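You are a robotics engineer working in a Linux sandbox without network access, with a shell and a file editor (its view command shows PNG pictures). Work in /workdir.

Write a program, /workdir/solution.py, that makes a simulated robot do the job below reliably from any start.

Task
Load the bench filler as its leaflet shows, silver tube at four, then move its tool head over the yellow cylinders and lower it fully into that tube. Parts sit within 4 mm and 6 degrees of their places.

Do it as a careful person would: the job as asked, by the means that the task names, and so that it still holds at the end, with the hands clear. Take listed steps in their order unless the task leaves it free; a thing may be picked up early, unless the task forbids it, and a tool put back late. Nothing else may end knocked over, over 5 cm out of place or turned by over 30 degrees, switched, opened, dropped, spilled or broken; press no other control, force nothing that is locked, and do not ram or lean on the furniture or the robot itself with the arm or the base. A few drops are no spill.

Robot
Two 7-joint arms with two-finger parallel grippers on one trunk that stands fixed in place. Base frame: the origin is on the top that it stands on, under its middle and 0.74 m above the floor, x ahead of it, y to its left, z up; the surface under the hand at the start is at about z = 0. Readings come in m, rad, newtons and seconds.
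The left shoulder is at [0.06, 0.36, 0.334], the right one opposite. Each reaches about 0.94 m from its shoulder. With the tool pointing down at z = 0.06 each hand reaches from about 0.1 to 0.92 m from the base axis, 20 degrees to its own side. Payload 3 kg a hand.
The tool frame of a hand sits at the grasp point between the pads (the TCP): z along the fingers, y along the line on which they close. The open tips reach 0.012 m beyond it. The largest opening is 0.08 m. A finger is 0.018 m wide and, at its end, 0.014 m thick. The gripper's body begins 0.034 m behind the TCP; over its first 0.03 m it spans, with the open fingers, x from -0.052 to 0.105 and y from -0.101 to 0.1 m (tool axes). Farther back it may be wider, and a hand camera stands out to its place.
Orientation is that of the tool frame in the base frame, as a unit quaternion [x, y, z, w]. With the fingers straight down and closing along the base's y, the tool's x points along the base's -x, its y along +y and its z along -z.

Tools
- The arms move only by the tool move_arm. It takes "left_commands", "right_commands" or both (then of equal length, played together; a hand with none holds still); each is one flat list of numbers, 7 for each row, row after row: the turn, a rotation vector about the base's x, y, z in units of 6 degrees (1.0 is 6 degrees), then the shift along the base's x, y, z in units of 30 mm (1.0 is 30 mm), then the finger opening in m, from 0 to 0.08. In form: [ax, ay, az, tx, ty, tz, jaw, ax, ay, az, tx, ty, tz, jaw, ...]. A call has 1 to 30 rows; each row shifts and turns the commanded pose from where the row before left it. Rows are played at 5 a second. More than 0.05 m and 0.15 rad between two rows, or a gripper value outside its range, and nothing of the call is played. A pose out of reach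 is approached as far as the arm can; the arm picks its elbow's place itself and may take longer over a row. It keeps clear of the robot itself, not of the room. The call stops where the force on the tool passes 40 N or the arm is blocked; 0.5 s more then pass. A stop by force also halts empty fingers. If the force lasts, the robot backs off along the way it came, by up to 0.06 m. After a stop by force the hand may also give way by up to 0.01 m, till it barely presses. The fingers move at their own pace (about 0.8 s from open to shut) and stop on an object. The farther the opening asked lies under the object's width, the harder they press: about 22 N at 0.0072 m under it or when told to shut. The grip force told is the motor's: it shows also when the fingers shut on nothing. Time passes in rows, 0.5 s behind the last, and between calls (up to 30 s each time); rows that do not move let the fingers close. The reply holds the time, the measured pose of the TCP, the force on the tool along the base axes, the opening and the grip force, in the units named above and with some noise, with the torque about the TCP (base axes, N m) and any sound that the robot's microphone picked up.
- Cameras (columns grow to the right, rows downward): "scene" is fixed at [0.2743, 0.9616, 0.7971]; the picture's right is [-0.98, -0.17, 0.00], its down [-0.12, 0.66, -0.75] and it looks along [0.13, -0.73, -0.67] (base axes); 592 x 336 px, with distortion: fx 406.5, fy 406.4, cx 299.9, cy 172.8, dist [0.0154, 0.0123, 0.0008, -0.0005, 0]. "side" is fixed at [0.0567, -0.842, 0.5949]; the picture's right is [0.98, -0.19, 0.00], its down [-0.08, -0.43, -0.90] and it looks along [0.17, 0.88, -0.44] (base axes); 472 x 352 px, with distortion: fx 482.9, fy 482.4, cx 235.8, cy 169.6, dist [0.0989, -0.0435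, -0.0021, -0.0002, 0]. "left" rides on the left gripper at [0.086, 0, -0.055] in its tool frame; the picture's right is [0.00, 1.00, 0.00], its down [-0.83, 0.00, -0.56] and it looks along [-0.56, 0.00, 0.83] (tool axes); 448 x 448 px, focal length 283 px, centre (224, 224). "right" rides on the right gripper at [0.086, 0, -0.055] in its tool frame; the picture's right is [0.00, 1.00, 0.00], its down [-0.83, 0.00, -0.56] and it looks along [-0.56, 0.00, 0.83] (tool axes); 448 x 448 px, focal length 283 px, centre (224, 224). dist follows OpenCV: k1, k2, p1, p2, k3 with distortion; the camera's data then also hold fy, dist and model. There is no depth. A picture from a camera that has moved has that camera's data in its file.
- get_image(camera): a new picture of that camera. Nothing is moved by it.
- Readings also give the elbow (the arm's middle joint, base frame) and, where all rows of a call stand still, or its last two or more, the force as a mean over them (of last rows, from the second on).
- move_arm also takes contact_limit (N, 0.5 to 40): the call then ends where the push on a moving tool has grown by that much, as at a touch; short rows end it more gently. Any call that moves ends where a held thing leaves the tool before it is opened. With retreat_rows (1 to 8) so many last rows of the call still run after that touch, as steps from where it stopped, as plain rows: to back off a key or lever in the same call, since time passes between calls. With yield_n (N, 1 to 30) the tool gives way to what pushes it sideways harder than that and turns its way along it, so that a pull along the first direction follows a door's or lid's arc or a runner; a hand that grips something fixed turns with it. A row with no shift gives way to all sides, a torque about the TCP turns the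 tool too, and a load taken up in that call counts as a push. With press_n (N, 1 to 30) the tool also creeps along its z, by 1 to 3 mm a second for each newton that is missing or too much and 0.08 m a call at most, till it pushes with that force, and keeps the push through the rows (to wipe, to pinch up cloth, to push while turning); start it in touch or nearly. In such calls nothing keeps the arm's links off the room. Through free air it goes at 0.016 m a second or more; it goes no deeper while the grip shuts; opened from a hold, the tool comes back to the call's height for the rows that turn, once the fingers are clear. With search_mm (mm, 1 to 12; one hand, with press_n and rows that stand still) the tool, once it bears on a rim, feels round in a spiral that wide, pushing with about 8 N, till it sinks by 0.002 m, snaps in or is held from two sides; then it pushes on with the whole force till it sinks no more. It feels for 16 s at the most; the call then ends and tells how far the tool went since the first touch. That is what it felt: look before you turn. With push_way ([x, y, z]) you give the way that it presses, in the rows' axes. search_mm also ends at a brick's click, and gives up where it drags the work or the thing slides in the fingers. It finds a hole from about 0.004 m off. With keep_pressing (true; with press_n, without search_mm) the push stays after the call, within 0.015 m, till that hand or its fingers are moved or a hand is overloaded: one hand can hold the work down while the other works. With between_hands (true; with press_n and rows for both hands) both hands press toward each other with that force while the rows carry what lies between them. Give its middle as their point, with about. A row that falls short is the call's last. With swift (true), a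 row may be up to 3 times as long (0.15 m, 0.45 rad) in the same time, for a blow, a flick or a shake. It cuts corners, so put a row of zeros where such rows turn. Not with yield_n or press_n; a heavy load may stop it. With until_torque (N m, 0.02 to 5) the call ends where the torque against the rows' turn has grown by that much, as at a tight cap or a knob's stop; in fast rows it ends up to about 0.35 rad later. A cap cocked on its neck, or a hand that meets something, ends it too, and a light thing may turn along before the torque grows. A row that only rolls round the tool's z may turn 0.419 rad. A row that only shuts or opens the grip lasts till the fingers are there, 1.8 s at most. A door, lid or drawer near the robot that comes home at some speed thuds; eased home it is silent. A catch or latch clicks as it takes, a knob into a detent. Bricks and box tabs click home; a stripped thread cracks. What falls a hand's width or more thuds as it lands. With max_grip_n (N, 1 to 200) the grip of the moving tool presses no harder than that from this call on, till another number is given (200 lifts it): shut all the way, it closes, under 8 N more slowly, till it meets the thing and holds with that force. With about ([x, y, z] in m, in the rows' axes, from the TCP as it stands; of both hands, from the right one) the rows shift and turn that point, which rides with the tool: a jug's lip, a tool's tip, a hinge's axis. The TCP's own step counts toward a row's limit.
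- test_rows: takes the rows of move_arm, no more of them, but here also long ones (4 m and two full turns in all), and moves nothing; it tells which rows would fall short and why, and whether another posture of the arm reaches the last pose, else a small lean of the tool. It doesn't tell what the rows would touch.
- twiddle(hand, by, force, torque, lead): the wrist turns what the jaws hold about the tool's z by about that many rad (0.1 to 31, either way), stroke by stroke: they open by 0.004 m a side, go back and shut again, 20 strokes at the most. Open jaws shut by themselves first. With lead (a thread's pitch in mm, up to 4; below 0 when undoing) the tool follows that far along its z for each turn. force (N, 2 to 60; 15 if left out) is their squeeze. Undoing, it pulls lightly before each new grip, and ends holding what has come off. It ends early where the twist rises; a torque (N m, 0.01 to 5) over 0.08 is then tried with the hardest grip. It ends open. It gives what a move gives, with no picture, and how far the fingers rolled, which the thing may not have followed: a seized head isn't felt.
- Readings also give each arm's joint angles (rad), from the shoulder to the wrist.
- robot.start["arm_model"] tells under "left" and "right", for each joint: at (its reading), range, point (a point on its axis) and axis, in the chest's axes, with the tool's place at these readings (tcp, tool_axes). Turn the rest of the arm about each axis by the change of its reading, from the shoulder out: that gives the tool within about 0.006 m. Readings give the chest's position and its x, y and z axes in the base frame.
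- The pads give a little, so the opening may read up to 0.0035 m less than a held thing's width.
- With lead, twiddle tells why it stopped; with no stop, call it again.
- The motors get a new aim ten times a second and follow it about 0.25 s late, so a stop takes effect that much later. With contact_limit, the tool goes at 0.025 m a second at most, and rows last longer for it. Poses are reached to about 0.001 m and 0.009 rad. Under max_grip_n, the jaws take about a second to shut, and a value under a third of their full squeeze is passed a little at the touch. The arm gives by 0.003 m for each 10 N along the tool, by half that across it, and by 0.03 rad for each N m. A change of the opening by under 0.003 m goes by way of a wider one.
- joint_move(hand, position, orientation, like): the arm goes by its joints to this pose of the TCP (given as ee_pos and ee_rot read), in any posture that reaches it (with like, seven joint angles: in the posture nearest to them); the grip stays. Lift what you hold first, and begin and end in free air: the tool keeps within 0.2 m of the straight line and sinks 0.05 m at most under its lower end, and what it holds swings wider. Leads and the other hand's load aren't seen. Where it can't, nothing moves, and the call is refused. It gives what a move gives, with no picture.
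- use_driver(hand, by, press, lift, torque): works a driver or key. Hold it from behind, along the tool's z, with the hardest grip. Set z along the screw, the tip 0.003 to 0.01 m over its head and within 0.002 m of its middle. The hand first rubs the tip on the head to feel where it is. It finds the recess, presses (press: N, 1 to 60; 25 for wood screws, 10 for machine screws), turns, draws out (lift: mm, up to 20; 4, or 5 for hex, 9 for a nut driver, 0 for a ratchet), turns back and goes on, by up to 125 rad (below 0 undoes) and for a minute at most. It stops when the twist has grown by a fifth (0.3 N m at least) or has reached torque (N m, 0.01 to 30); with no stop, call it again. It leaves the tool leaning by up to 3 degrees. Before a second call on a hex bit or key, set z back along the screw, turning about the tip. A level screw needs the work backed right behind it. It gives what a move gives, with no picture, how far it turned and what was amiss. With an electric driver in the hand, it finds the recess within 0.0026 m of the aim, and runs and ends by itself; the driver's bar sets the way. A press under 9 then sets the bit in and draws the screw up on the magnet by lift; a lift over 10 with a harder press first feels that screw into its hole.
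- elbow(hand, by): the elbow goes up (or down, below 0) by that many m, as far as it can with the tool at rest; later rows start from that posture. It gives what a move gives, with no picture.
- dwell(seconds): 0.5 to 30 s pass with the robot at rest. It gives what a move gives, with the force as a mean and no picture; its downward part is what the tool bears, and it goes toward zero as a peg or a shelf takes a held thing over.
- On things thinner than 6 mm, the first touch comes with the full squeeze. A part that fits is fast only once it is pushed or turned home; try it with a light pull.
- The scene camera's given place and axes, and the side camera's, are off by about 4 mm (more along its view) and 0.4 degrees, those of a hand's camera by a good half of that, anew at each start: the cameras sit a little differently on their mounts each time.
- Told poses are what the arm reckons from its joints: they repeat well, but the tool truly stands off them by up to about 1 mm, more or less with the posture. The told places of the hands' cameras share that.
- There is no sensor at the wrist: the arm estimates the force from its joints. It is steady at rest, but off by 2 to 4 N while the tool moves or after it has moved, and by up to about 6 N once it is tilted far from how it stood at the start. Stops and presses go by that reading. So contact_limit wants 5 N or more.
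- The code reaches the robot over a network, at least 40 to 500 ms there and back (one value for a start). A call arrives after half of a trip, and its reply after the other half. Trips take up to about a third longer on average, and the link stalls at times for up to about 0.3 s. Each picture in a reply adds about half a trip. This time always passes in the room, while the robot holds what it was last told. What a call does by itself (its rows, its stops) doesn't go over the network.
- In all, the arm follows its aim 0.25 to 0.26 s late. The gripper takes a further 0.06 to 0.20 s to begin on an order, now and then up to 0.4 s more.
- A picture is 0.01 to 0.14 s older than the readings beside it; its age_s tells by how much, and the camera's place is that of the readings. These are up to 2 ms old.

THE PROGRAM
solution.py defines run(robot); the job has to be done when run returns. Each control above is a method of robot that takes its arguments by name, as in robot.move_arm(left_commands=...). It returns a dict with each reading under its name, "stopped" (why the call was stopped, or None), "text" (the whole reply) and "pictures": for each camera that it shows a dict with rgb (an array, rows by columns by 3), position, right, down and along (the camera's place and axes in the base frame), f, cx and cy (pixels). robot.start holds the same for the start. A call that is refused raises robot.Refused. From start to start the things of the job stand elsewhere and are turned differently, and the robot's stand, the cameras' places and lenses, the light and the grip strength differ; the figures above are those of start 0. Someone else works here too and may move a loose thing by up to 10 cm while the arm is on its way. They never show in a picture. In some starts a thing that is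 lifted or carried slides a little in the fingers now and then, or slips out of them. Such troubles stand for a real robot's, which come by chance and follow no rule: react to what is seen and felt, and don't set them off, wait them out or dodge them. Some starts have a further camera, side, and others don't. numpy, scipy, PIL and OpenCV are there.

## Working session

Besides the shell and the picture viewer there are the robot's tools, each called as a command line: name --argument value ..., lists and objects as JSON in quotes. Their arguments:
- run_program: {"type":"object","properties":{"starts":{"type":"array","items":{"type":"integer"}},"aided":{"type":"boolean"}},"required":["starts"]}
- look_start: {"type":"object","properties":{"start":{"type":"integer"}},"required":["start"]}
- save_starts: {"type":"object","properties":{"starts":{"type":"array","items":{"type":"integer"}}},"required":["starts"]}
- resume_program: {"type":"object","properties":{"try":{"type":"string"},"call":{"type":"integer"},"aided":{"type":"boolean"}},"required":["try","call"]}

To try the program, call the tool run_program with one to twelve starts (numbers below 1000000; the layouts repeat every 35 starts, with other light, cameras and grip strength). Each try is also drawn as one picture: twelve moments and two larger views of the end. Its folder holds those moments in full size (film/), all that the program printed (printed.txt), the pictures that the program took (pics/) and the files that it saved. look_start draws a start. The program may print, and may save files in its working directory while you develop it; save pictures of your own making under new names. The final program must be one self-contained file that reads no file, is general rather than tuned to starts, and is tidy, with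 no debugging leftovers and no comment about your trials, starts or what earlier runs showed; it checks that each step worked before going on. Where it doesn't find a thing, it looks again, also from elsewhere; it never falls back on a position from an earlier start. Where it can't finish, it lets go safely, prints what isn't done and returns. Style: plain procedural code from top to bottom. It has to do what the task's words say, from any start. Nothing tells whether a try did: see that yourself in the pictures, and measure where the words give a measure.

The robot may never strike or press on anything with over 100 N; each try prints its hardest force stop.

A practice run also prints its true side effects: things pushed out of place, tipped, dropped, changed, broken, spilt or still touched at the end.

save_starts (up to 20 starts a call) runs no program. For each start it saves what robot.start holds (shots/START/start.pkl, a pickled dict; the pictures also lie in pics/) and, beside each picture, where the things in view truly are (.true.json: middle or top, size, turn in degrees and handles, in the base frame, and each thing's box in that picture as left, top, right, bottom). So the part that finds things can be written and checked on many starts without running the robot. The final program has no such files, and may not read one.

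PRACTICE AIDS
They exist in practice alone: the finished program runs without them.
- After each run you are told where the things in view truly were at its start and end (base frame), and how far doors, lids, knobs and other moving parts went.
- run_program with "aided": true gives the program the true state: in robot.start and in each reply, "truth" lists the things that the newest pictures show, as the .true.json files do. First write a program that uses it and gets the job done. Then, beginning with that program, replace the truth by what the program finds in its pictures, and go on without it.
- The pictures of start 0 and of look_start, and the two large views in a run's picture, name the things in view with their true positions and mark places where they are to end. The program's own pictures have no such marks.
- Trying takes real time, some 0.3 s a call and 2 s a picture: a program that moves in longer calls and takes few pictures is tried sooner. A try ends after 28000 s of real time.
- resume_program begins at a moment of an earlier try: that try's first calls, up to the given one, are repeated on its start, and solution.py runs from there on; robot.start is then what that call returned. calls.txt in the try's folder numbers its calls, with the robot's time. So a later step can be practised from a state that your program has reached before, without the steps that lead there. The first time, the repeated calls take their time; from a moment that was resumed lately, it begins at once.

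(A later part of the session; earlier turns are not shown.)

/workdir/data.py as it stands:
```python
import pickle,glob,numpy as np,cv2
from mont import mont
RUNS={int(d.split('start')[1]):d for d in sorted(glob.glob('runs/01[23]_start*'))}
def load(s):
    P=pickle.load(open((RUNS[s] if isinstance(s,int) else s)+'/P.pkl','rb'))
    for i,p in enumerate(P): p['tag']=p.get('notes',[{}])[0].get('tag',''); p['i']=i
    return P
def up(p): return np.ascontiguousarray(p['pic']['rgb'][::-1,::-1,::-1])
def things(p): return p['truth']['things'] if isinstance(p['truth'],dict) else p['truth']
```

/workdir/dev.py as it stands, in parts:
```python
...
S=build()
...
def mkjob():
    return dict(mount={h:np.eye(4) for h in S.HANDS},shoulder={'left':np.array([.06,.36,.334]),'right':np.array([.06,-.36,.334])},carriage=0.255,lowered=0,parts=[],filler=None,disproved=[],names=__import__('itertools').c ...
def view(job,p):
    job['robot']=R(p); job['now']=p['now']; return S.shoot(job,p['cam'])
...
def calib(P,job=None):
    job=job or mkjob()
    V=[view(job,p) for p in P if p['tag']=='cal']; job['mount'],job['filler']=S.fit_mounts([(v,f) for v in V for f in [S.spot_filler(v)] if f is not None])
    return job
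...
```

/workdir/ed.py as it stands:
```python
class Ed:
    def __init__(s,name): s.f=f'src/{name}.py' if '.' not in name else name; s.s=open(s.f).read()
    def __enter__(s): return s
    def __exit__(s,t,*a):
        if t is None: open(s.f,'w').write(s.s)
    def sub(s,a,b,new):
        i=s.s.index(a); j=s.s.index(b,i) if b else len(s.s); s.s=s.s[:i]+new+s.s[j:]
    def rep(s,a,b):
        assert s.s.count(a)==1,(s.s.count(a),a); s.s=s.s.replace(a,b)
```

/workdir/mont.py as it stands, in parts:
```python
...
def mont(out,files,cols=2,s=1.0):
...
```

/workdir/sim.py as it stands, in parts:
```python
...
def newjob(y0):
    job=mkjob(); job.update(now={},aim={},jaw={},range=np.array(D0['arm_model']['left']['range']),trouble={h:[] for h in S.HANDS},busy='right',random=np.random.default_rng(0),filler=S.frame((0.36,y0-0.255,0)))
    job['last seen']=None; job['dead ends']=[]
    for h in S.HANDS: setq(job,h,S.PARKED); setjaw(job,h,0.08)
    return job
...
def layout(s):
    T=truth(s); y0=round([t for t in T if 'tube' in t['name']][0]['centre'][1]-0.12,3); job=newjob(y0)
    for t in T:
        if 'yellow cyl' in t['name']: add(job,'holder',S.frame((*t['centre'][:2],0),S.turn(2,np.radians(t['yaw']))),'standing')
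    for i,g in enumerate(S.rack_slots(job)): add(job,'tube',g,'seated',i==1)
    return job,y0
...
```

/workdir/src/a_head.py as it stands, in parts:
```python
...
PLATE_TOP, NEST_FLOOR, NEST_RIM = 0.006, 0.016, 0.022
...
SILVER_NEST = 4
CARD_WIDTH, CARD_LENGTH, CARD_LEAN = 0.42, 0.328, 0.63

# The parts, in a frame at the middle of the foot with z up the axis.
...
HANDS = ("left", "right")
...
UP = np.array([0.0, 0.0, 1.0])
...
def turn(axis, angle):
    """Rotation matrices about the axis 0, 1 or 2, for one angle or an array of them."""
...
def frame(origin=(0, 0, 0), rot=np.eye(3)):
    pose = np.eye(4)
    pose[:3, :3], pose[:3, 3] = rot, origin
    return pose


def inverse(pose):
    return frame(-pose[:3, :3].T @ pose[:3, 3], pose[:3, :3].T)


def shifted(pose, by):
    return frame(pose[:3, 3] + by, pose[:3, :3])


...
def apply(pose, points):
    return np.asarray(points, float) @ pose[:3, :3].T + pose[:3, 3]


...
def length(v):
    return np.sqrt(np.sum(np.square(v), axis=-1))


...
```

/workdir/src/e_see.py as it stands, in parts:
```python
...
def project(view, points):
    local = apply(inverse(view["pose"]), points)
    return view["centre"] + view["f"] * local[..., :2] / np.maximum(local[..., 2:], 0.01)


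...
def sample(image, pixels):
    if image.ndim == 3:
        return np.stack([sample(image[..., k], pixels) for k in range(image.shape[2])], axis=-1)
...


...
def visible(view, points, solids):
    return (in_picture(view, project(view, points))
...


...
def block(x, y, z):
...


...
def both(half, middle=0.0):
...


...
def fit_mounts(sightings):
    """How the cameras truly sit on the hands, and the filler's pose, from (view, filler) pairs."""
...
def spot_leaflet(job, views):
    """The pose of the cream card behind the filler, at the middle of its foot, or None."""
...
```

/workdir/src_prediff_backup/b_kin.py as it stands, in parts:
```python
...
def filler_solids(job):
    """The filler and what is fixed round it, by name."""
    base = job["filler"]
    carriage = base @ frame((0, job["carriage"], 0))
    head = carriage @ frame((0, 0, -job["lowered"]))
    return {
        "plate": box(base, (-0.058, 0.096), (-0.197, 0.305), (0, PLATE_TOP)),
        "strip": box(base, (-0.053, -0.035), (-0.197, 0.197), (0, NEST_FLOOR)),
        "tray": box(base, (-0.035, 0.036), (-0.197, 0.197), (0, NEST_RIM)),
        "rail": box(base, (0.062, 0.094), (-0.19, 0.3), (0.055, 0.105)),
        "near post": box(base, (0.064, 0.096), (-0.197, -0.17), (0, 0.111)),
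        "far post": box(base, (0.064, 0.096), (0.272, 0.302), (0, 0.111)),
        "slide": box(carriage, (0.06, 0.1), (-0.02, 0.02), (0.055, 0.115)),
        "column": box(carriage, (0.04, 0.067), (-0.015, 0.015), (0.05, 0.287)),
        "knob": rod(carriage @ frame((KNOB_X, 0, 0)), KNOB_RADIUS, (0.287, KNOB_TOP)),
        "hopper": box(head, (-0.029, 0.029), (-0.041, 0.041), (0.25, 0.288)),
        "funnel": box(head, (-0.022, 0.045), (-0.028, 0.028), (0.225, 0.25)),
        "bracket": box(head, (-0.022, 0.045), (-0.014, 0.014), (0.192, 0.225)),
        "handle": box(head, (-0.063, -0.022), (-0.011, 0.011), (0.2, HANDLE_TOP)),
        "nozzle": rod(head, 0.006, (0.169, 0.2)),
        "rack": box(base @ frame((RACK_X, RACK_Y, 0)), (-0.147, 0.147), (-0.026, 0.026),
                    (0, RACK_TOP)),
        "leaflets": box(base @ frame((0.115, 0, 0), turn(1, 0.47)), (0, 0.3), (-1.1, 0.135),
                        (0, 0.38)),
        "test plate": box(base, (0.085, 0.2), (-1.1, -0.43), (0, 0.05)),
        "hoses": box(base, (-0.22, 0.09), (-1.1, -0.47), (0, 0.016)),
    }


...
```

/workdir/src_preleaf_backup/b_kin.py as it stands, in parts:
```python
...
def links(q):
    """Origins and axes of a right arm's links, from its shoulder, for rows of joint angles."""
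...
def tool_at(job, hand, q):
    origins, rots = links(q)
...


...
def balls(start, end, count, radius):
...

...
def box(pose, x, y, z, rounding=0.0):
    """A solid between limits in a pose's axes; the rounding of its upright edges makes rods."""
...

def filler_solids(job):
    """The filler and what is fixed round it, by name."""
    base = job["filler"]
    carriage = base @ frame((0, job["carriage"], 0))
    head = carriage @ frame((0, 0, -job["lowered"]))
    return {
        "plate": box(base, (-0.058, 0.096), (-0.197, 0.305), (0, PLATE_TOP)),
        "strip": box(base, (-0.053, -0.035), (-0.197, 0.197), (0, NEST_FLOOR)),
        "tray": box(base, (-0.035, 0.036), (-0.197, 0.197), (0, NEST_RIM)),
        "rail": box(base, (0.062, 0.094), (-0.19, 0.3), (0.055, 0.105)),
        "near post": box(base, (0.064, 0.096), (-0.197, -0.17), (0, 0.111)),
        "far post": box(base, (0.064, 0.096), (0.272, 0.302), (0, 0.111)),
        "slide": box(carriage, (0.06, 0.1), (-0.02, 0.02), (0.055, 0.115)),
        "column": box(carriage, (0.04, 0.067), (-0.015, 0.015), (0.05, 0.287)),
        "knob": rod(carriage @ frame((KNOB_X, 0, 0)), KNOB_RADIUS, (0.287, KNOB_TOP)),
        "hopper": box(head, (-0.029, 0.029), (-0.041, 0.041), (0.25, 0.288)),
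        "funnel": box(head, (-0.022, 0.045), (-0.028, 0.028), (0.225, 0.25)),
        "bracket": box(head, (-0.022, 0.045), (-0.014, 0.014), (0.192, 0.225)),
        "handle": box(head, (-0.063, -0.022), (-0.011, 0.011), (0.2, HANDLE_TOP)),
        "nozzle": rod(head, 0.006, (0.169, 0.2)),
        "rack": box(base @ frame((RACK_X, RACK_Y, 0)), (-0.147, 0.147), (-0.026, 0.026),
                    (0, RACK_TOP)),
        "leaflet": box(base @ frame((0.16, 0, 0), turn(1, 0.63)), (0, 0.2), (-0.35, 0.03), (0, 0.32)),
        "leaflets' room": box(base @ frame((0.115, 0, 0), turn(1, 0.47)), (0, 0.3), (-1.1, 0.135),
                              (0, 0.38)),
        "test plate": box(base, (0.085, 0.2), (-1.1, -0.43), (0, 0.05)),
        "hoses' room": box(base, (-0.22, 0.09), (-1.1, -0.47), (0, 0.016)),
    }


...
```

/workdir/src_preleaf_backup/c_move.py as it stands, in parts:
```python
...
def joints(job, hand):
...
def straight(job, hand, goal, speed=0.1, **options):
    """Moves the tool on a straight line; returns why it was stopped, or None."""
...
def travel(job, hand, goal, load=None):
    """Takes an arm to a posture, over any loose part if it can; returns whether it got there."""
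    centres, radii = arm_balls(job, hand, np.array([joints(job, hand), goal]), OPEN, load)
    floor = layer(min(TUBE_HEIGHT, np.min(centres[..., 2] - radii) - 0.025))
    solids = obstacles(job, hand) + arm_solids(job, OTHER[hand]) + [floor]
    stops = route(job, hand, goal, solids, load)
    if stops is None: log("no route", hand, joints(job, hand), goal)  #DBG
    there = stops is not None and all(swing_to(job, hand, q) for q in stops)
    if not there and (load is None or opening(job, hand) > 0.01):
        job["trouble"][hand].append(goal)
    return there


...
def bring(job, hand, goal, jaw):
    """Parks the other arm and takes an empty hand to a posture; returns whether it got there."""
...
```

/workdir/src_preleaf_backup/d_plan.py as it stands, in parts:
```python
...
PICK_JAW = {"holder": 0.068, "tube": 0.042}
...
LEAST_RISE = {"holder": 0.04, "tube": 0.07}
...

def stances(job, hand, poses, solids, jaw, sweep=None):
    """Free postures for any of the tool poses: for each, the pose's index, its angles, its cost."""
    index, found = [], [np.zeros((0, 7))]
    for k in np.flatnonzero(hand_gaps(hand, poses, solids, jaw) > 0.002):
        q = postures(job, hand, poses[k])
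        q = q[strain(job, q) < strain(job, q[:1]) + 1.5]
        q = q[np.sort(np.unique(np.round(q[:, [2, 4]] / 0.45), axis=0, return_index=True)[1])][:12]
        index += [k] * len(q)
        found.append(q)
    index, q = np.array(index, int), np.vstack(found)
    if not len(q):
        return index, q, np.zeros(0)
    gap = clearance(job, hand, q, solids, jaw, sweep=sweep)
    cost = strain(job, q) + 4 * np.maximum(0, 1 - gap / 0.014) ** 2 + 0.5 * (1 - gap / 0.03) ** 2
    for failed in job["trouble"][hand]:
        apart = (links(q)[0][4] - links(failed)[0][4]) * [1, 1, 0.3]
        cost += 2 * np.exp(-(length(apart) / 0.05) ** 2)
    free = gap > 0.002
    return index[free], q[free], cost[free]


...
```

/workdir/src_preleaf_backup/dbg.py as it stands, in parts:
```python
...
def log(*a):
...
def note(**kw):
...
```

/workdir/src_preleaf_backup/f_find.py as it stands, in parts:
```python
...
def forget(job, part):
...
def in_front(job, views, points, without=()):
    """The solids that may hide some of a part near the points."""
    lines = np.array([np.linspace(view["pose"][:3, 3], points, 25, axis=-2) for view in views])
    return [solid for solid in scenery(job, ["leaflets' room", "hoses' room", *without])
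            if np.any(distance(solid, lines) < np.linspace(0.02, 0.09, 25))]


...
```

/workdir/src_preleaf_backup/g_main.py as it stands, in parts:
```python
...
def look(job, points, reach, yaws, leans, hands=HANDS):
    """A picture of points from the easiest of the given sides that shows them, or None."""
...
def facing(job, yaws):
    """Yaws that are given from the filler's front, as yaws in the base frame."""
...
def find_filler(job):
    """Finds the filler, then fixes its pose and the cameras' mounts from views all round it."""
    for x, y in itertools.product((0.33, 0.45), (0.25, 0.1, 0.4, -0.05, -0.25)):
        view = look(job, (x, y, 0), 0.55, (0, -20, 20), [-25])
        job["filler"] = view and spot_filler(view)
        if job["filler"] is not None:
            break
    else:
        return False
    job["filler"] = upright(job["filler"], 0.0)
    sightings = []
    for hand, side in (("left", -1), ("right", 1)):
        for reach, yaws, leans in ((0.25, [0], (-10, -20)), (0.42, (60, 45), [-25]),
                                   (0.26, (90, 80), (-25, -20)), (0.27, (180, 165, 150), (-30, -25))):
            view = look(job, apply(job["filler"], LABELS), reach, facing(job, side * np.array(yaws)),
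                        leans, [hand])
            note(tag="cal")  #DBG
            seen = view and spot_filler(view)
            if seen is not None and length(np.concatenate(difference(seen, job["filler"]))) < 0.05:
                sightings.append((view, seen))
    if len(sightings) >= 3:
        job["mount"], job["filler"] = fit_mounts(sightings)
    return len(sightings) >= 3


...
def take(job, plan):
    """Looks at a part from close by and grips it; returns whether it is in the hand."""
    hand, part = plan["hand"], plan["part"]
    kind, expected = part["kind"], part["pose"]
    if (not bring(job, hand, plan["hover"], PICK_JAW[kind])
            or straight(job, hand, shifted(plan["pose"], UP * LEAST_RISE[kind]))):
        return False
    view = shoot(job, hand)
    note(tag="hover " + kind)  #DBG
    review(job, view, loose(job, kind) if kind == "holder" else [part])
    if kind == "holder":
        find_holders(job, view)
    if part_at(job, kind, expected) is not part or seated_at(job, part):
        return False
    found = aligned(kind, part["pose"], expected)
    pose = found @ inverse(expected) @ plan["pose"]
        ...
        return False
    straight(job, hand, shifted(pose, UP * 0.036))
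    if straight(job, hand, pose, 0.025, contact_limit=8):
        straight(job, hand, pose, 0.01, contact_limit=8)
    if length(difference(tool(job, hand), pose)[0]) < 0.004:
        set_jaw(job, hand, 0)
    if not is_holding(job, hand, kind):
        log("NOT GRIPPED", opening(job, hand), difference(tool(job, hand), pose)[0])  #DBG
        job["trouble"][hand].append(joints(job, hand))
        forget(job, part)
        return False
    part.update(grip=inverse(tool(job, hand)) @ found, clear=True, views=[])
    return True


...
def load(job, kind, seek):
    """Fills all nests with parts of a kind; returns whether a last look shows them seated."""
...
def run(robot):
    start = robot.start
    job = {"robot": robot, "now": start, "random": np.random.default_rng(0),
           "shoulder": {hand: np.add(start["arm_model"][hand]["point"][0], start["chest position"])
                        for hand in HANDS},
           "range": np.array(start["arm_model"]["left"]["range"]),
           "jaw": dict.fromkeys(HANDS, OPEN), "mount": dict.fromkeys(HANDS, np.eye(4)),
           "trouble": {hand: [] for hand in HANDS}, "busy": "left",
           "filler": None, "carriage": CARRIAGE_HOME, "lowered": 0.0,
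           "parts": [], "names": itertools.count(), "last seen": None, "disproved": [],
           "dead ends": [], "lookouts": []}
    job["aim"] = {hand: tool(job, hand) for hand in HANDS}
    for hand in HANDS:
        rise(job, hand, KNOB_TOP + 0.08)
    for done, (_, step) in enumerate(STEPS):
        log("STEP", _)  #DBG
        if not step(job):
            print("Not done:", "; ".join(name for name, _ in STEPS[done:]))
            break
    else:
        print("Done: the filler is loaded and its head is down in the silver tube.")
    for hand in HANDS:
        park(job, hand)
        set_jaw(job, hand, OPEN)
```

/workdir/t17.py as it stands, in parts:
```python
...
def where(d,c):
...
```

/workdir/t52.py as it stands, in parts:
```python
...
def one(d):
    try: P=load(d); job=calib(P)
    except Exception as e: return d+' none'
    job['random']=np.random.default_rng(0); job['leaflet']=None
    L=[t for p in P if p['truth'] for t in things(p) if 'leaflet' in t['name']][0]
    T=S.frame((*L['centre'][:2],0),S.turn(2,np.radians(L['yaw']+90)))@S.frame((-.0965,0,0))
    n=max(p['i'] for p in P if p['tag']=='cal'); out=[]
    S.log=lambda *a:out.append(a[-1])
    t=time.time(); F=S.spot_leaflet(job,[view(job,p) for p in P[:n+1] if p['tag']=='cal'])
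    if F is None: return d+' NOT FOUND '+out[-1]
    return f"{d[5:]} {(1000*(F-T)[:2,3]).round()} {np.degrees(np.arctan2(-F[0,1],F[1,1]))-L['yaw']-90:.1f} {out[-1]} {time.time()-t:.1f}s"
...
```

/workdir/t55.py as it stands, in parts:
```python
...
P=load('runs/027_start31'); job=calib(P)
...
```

View /workdir/v/a.png

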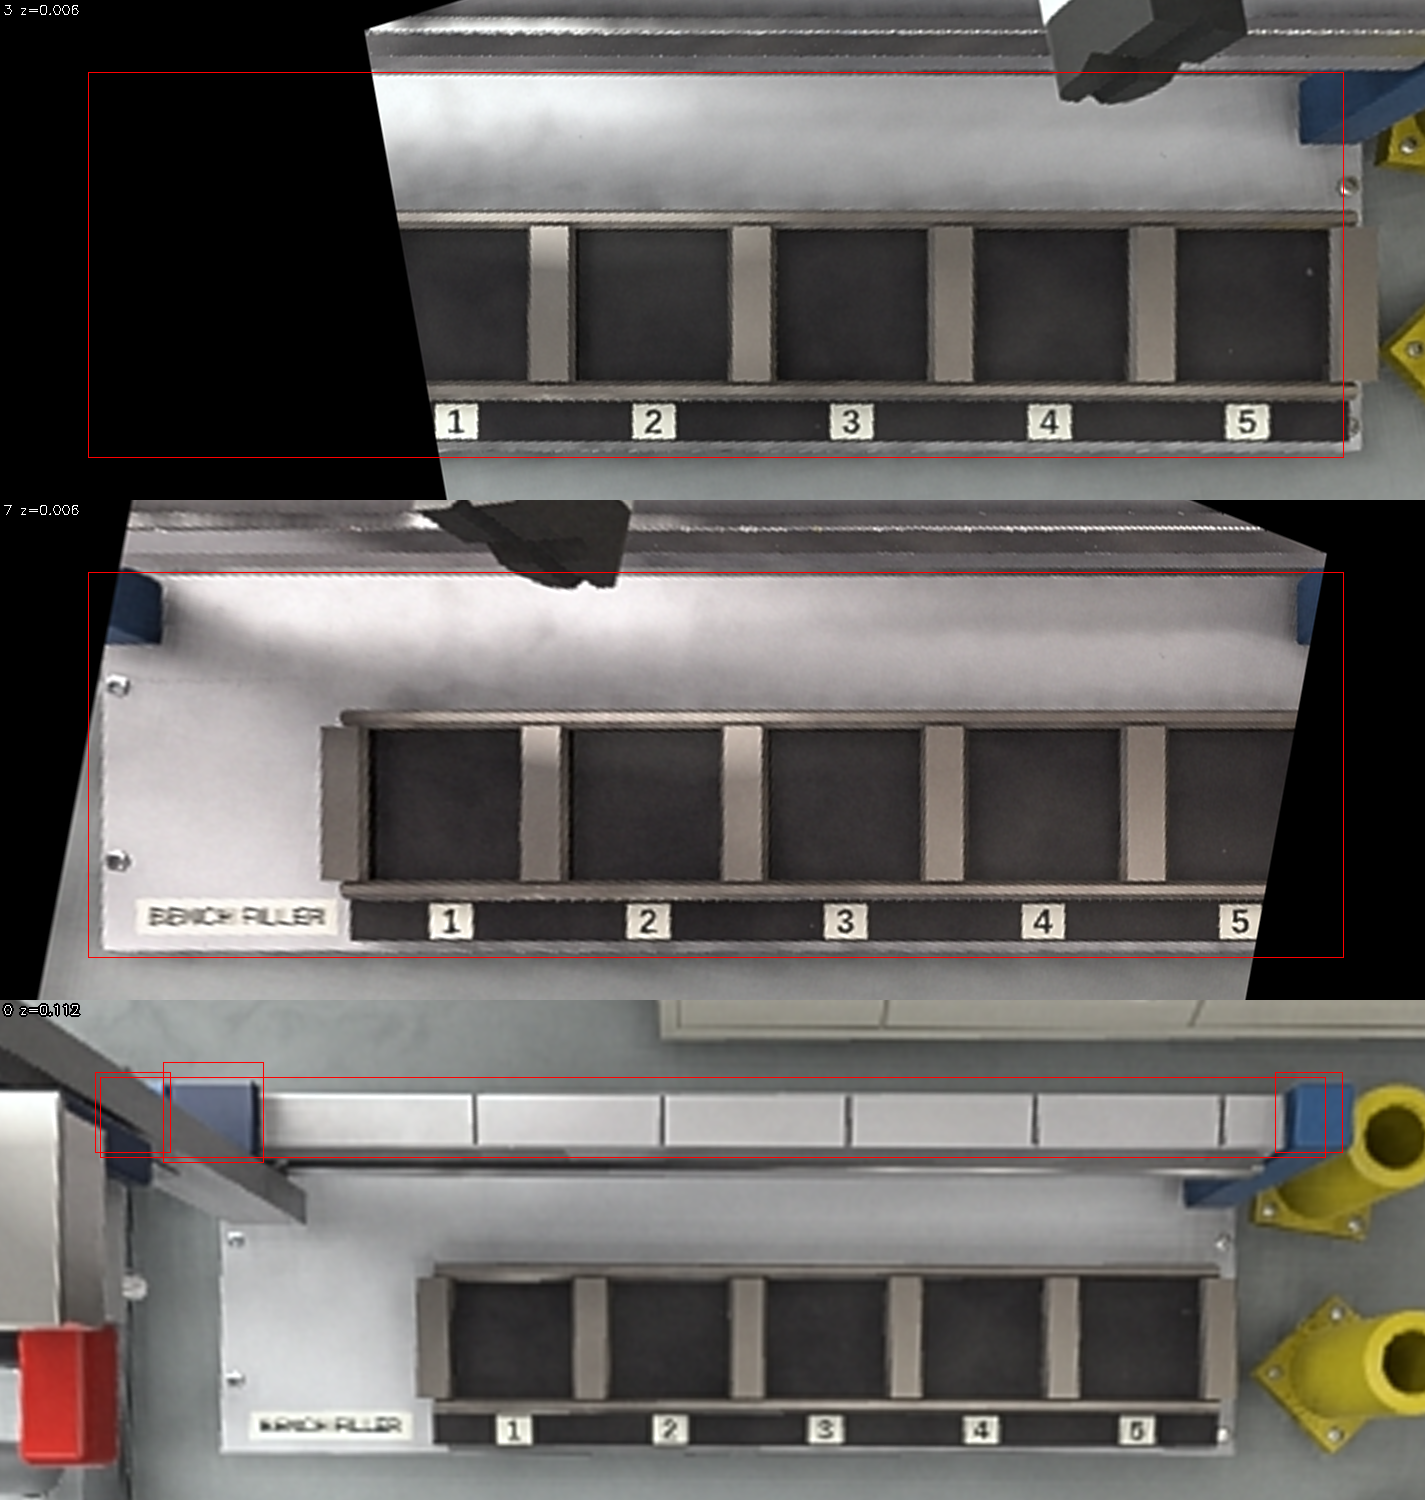

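```bash
cd /workdir && python - <<'E'
from ed import Ed
with Ed('b_kin') as e:
    e.rep('(-0.058, 0.096), (-0.197, 0.305), (0, PLATE_TOP)','(-0.055, 0.096), (-0.204, 0.299), (0, PLATE_TOP)')
    e.rep('(0.064, 0.096), (-0.197, -0.17), (0, 0.111)','(0.067, 0.093), (-0.202, -0.179), (0, 0.112)')
    e.rep('(0.064, 0.096), (0.272, 0.302), (0, 0.111)','(0.067, 0.093), (0.275, 0.298), (0, 0.112)')
E
cat > t56.py <<'E'
from t55 import *
def wire(I,v,solid,col,sc):
    T=S.inverse(solid[0]); h=solid[1]+[solid[2],solid[2],0]
    C=np.array(list(itertools.product(*[(-a,a) for a in h])))
    for a,b in itertools.combinations(C,2):
        if (a!=b).sum()==1:
            u=(S.project(v,S.apply(T,[a,b]))+.5)*sc-.5; cv2.line(I,tuple(np.round(u[0]).astype(int)),tuple(np.round(u[1]).astype(int)),col,1)
def over(i,names,sc,c=None,size=(700,600)):
    p=P[i]; v=view(job,p); I=cv2.resize(np.ascontiguousarray(p['pic']['rgb'][...,::-1]),None,fx=sc,fy=sc,interpolation=cv2.INTER_CUBIC)
    for n in names: wire(I,v,S.filler_solids(job)[n],(0,0,255),sc)
    u=S.project(v,S.apply(job['filler'],c))*sc
    return np.ascontiguousarray(cv2.getRectSubPix(I,size,tuple(np.round(u)+.5))[::-1,::-1])
A=np.hstack([over(55,['slide','column','far post','plate','rail'],3.5,(.08,.25,.06)),over(51,['slide','column','far post','rail'],3.5,(.08,.17,.06))])
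B=np.hstack([over(54,['slide','column','far post','plate','rail'],3.5,(.08,.22,.06)),over(56,['rack','plate'],3.5,(0,.36,.03))])
cv2.imwrite('v/a.png',np.vstack([A,B]))
E
python t56.py
```

```text
(no output)
```

View /workdir/v/a.png

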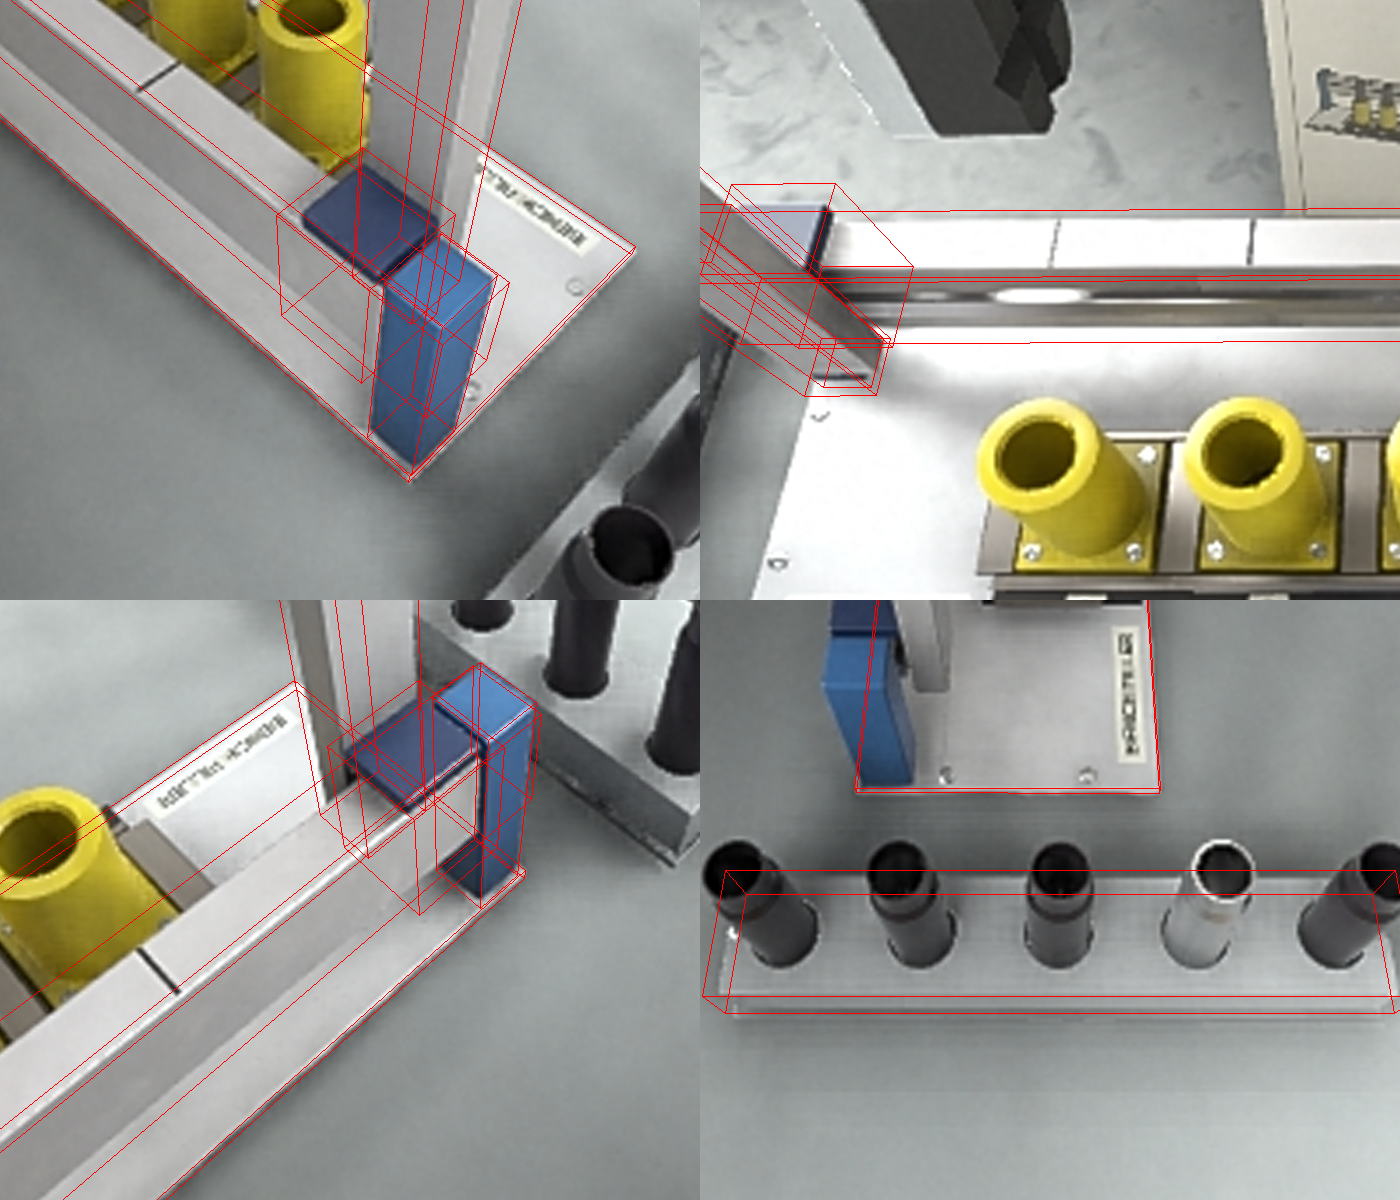

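```bash
cd /workdir && python - <<'E'
from ed import Ed
with Ed('b_kin') as e:
    e.rep('(0.062, 0.094), (-0.19, 0.3), (0.055, 0.105)','(0.063, 0.091), (-0.19, 0.29), (0.057, 0.105)')
    e.rep('(0.06, 0.1), (-0.02, 0.02), (0.055, 0.115)','(0.06, 0.094), (-0.019, 0.019), (0.057, 0.114)')
    e.rep('(-0.147, 0.147)','(-0.145, 0.145)')
    e.rep('(-0.035, 0.036), (-0.197, 0.197)','(-0.035, 0.036), (-0.199, 0.199)')
    e.rep('''        parts.append(balls((0, s * (jaw / 2 + 0.012), -0.016),
                           (0, s * (jaw / 2 + 0.015), -0.028), 2, 0.012))
''','''        parts += [balls((x, s * (jaw / 2 + 0.012), -0.016), (x, s * (jaw / 2 + 0.018), -0.028),
                        2, 0.009) for x in (-0.004, 0.004)]
''')
with Ed('d_plan') as e:
    e.rep('PICK_JAW = {"holder": 0.068,','PICK_JAW = {"holder": 0.06,')
E
cat > t57.py <<'E'
from dev import *
ims=[]
for d in ['027_start30','022_start17','018_start5','012_start0']:
    P=load('runs/'+d); job=calib(P); row=[]
    for i in (0,2):
        v=view(job,P[i]); c=v['colour']; w=(c[...,0]-c[...,2])/v['light']
        row+=[up(P[i]),cv2.cvtColor(np.uint8(np.clip(128+(w-np.median(w))*1500,0,255))[::-1,::-1],cv2.COLOR_GRAY2BGR)]
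    ims+=row
mont('v/a.png',ims,4,0.75)
E
python t57.py
```

```text
(no output)
```

View /workdir/v/a.png

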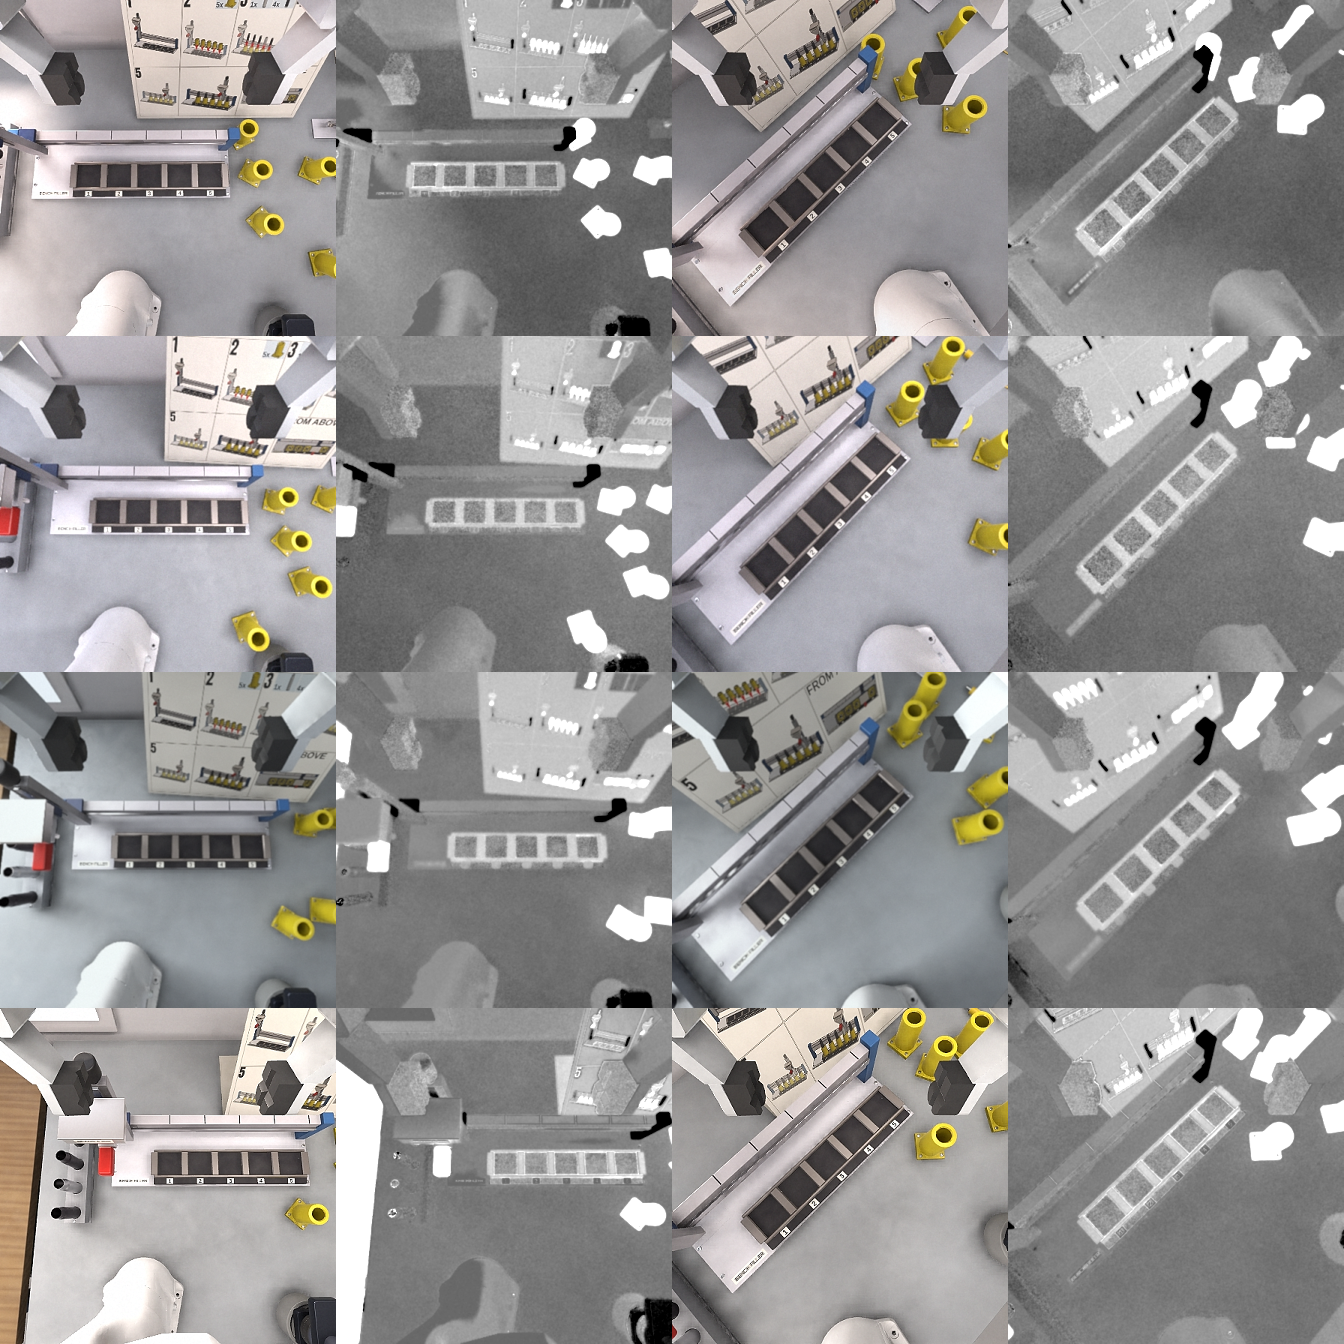

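```bash
cd /workdir && python - <<'E'
from ed import Ed
with Ed('e_see') as e:
    e.sub('def spot_leaflet','def spot_head','''def spot_leaflet(job, views):
    """The pose of the cream card behind the filler, at the middle of its foot, or None."""
    def warmth(view, inset):
        corners = block([0], both(CARD_WIDTH / 2 - inset), (inset, CARD_LENGTH))
        rim = np.vstack(np.linspace(corners[[0, 0, 2]], corners[[1, 2, 3]], 16)[1:-1])
        points = np.vstack([apply(pose, rim) for pose in poses])
        red, green, blue = sample(view["colour"], project(view, points)).T
        return np.where(visible(view, points, [filler_solids(job)["rail"]]),
                        (red - blue) / (green + 0.01), np.nan).reshape(len(poses), -1)

    place = np.array([0.15, -0.15, 0])
    for scale in (1, 0.5, 0.25, 0.1):
        places = place + scale * job["random"].normal(0, (0.02, 0.05, 0.05), (400, 3))
        poses = [job["filler"] @ frame((x, y, 0), turn(2, yaw) @ turn(1, CARD_LEAN)) for x, y, yaw in places]
        contrast = [warmth(view, 0.002 + 0.014 * scale) - warmth(view, -0.002 - 0.014 * scale) for view in views]
        plain = np.nansum(np.clip(contrast, -0.04, 0.04), axis=(0, 2)) / 0.04
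        place = places[np.argmax(plain)]
    log("leaflet", place, "plain %.0f" % plain.max())  #DBG
    return poses[np.argmax(plain)] if plain.max() > 20 else None


''')
E
sed -i "s/for p in P\[:n+1\] if p\['tag'\]=='cal'\]/for p in P[:n+2] if S.length(np.array(p['pic']['position'])*[0,0,1])>0.35]/" t52.py; OMP_NUM_THREADS=1 python t52.py | awk '{printf "%s | ", $0} END {print ""}' | sed 's/_start/_/g; s/plain //g'
```

```text
012_0 [40. 12.] -3.6 22 0.6s | 012_1 [2. 7.] 0.0 57 0.6s | 013_10 [-0.  0.] 0.4 60 0.6s | 013_11 [3. 8.] -0.1 51 0.6s | 013_12 [1. 5.] -0.1 48 0.6s | 013_2 [4. 7.] 0.3 50 0.6s | 013_4 [11.  3.] 3.2 31 0.6s | 013_5 [40. -3.] 6.6 23 0.6s | 013_6 [46. 12.] 1.8 20 0.6s | 013_7 [2. 5.] 0.3 60 0.6s | 013_8 [2. 7.] -0.3 55 0.6s | 013_9 [3. 5.] 0.1 53 0.6s | 017_0 [37. 21.] -4.9 28 0.6s | 017_1 [0. 3.] 0.1 63 0.6s | 017_3 [2. 4.] 0.3 52 0.4s | 017_5 [ 9. -2.] 3.8 43 0.6s | 018_10 [ 0. -1.] 0.4 62 0.4s | 018_2 [0. 1.] 0.2 62 0.6s | 018_4 [4. 4.] 0.5 57 0.6s | 018_5 [ 9. -2.] 3.8 42 0.5s | 018_6 [1. 6.] 0.5 37 0.5s | 018_7 [1. 2.] -1.1 57 0.5s | 018_8 [0. 3.] -0.5 67 0.5s | 018_9 [2. 3.] 0.0 62 0.6s | 022_15 [0. 3.] -0.8 54 0.4s | 022_16 [1. 4.] -0.8 61 0.6s | 022_17 [-0.  0.] 0.4 37 0.4s | 022_18 [3. 5.] -2.6 28 0.4s | 022_19 [1. 4.] 0.1 58 0.6s | 022_2 [-1.  1.] -0.2 62 0.6s | 022_20 [1. 7.] 0.5 57 0.6s | 022_21 [1. 3.] 0.3 57 0.6s | 022_22 [31. 20.] -8.2 30 0.6s | 022_5 [10. -2.] 3.6 44 0.6s | 023_17 [1. 1.] 0.1 38 0.4s | 023_18 [1. 5.] -0.1 41 0.4s | 023_23 [-0.  3.] 0.4 62 0.6s | 023_24 [1. 3.] 0.0 63 0.6s | runs/024_3 none | 025_25 [2. 3.] -0.4 48 0.5s | 025_26 [ 1. -1.] 1.1 48 0.6s | 025_27 [32. -2.] -8.3 26 0.6s | 026_28 [1. 4.] 0.0 60 0.8s | 026_29 [1. 4.] 0.4 49 0.5s | 027_30 [-0.  0.] -0.9 38 0.6s | 027_31 [1. 3.] 0.3 73 0.7s | 027_32 [0. 2.]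 -0.5 59 0.7s | 027_33 [36.  1.] -3.1 30 0.6s | 
```

```bash
cd /workdir && python - <<'E'
from ed import Ed
with Ed('b_kin') as e:
    e.rep('''def filler_solids(job):
    """The filler and what is fixed round it, by name."""''','''def card_solid(foot, slack):
    """A card that leans back from the middle of its foot, with the room under it."""
    return box(foot @ frame(rot=turn(1, CARD_LEAN - 0.06)), (-slack, 0.2),
               (-CARD_WIDTH / 2 - 2 * slack, CARD_WIDTH / 2 + 2 * slack), (-slack, CARD_LENGTH + 0.02))


def filler_solids(job):
    """The filler and what stands round it, by name."""''')
    e.sub('        "leaflet": box(','        "test plate"','''        "leaflet": (card_solid(base @ frame((LEAFLET_X, LEAFLET_Y, 0)), 0.035) if job["leaflet"] is None
                    else card_solid(job["leaflet"], 0.003)),
        "hose chart": card_solid(base @ frame((0.167, -0.735, 0)), 0.01),
''')
    e.rep('''"hoses' room": box''','''"hoses": box''')
with Ed('a_head') as e:
    e.rep('''CARD_WIDTH, CARD_LENGTH, CARD_LEAN = 0.42, 0.328, 0.63
''','''LEAFLET_X, LEAFLET_Y = 0.15, -0.15
CARD_WIDTH, CARD_LENGTH, CARD_LEAN = 0.42, 0.328, 0.63
''')
with Ed('e_see') as e:
    e.sub('def spot_leaflet','def spot_head','''def spot_leaflet(job, view):
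    """The pose of the cream card behind the filler, at the middle of its foot, or None."""
    def warmth(inset):
        corners = block([0], both(CARD_WIDTH / 2 - inset), (inset, CARD_LENGTH)) @ turn(1, -CARD_LEAN)
        rim = np.vstack(np.linspace(corners[[0, 0, 2]], corners[[1, 2, 3]], 22)[1:-1])
        points = np.vstack([apply(pose, rim) for pose in poses])
        red, green, blue = sample(view["colour"], project(view, points)).T
        return np.where(visible(view, points, [filler_solids(job)["rail"]]),
                        (red - blue) / (green + 0.01), np.nan).reshape(len(poses), -1)

    place = np.array([LEAFLET_X, LEAFLET_Y, 0])
    for scale in (1, 0.5, 0.25, 0.1):
        places = place + scale * job["random"].normal(0, (0.02, 0.05, 0.05), (600, 3))
        poses = [job["filler"] @ frame((x, y, 0), turn(2, yaw)) for x, y, yaw in places]
        margin = 0.002 + 0.014 * scale
        plain = np.nan_to_num(np.clip((warmth(margin) - warmth(-margin)) / 0.04, -1, 1)).mean(axis=1)
        place = places[np.argmax(plain)]
    log("leaflet", apply(poses[np.argmax(plain)], (0.0965, 0, 0)), np.degrees(place[2]).round(1), "plain %.2f" % plain.max())  #DBG
    return poses[np.argmax(plain)] if plain.max() > 0.4 else None


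''')
with Ed('f_find') as e:
    e.rep('''["leaflets' room", "hoses' room", *without]''','''["hoses", *without]''')
with Ed('g_main') as e:
    e.rep('''    if len(sightings) >= 3:
        job["mount"], job["filler"] = fit_mounts(sightings)
    return len(sightings) >= 3
''','''    if len(sightings) < 3:
        return False
    job["mount"], job["filler"] = fit_mounts(sightings)
    find_leaflet(job)
    return True


def find_leaflet(job):
    """Measures where the leaflet stands; while that is unknown, the arms give it a wide berth."""
    for yaws in ((180, 160, -160), (90, -90)):
        view = look(job, apply(job["filler"], (LEAFLET_X - 0.04, LEAFLET_Y, 0)), 0.52, facing(job, yaws), [-25])
        note(tag="leaflet")  #DBG
        job["leaflet"] = view and spot_leaflet(job, view)
        if job["leaflet"] is not None:
            break
''')
    e.rep('"filler": None, "carriage"','"filler": None, "leaflet": None, "carriage"')
    e.rep('"trouble": {hand: [] for hand in HANDS}','"trouble": []')
    e.rep('''        job["trouble"][hand].append(joints(job, hand))
        forget(job, part)''','''        job["trouble"].append((hand, joints(job, hand)))
        forget(job, part)''')
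    e.rep('''            job["trouble"][hand].append(joints(job, hand))
            break''','''            job["trouble"].append((hand, joints(job, hand)))
            break''')
    e.rep('''    if (not bring(job, hand, plan["hover"], PICK_JAW[kind])
            or straight(job, hand, shifted(plan["pose"], UP * LEAST_RISE[kind]))):
        return False
''','''    if not bring(job, hand, plan["hover"], PICK_JAW[kind]):
        return False
    straight(job, hand, shifted(plan["pose"], UP * LEAST_RISE[kind]), 0.025, contact_limit=8)
''')
with Ed('c_move') as e:
    e.rep('job["trouble"][hand].append(goal)','job["trouble"].append((hand, goal))')
with Ed('d_plan') as e:
    e.sub('    for failed in job["trouble"][hand]:','    free = gap > 0.002','''    cost += wariness(job, hand, np.array(poses)[index], q)
''')
    e.rep('''def stances(job''','''def wariness(job, hand, poses, q):
    """A cost for each tool pose and posture that is like one in which a move has failed."""
    cost = np.zeros(len(q))
    for arm, failed in job["trouble"]:
        pose = tool_at(job, arm, failed)
        alike = np.abs(np.sum(poses * pose, axis=1)[:, :3]).min(axis=1) > 0.98
        apart = (links(q)[0][4] - links(failed)[0][4]) * [1, 1, 0.3]
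        cost += 1.5 * alike * (length((poses - pose)[:, :3, 3] * [1, 1, 0.1]) < 0.015)
        cost += 1.5 * (arm == hand) * np.exp(-(length(apart) / 0.05) ** 2)
    return cost


def stances(job''')
with Ed('sim.py') as e:
    e.rep("trouble={h:[] for h in S.HANDS}","trouble=[],leaflet=S.frame((0.36+.15,y0-0.255-.16,0))")
    e.rep("""    for t in T:
""","""    for t in T:
        if 'leaflet' in t['name']: job['leaflet']=S.frame((*t['centre'][:2],0),S.turn(2,np.radians(t['yaw']+90)))@S.frame((-.0965,0,0))
""")
with Ed('dev.py') as e: e.rep("filler=None,","filler=None,leaflet=None,")
E
grep -n trouble src/exp8.py; cat src/exp8.py; ./mk.sh exp8; (OMP_NUM_THREADS=1 python t_plan.py 30 31 34 2 19 23 25 14 21 0 3 5 6 17 27 10 > v/plan.txt 2>&1 &) ; sleep 240; cat v/plan.txt
```

```text
# ---- experiment: let each tube go once somewhere on its way, to practise the recovery
_plan_bypass, _swing_to, _drop = plan_bypass, swing_to, {"n": 0, "q": None}
def plan_bypass(job, hand, part, target):
    stops = list(_plan_bypass(job, hand, part, target))
    _drop["rng"] = rng = np.random.default_rng(int(job["now"]["clock"] * 1000))
    if stops and part["kind"] == "tube" and part["state"] == "seated" and _drop["n"] < 5 and is_holding(job, hand, "tube"):
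        w = length(np.diff(links(np.array([joints(job, hand)] + stops))[0][6], axis=0)) + 0.03
        _drop.update(q=stops[rng.choice(len(stops), p=w / w.sum())], n=_drop["n"] + 1)
    return stops
def swing_to(job, hand, q, *a):
    if q is not _drop["q"]:
        return _swing_to(job, hand, q, *a)
    q0 = joints(job, hand); rng = _drop["rng"]; L = length(links(q0)[0][6] - links(q)[0][6]); v = rng.uniform(0.06, 0.2)
    t0 = max(0, rng.uniform(0, 1) - 0.4 * v / L)
    if t0 * L > 0.01: _swing_to(job, hand, q0 + t0 * (q - q0))
    dt = min(v / 5 / L, 0.13 / max(length(difference(tool_at(job, hand, q0), tool_at(job, hand, q))[1]), 0.01))
    T = [tool_at(job, hand, q0 + min(1, t0 + k * dt) * (q - q0)) for k in range(5)]
    log("DROP", np.round(apply(inverse(job["filler"]), T[2][:3, 3]), 3), job["filler"][:3, 3])
    rows = [[*np.degrees(difference(T[i], T[i + 1])[1]) / 6, *difference(T[i], T[i + 1])[0] / 0.03, 0.032 * (i >= 1)] for i in range(4)]
    try: job["now"] = job["robot"].move_arm(**{hand + "_commands": np.ravel(rows).tolist()})
    except job["robot"].Refused: pass
    play(job, hand, still(2)); job["aim"][hand] = tool(job, hand)
    return False
STEPS = STEPS[:3]
2271 solution.py
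```

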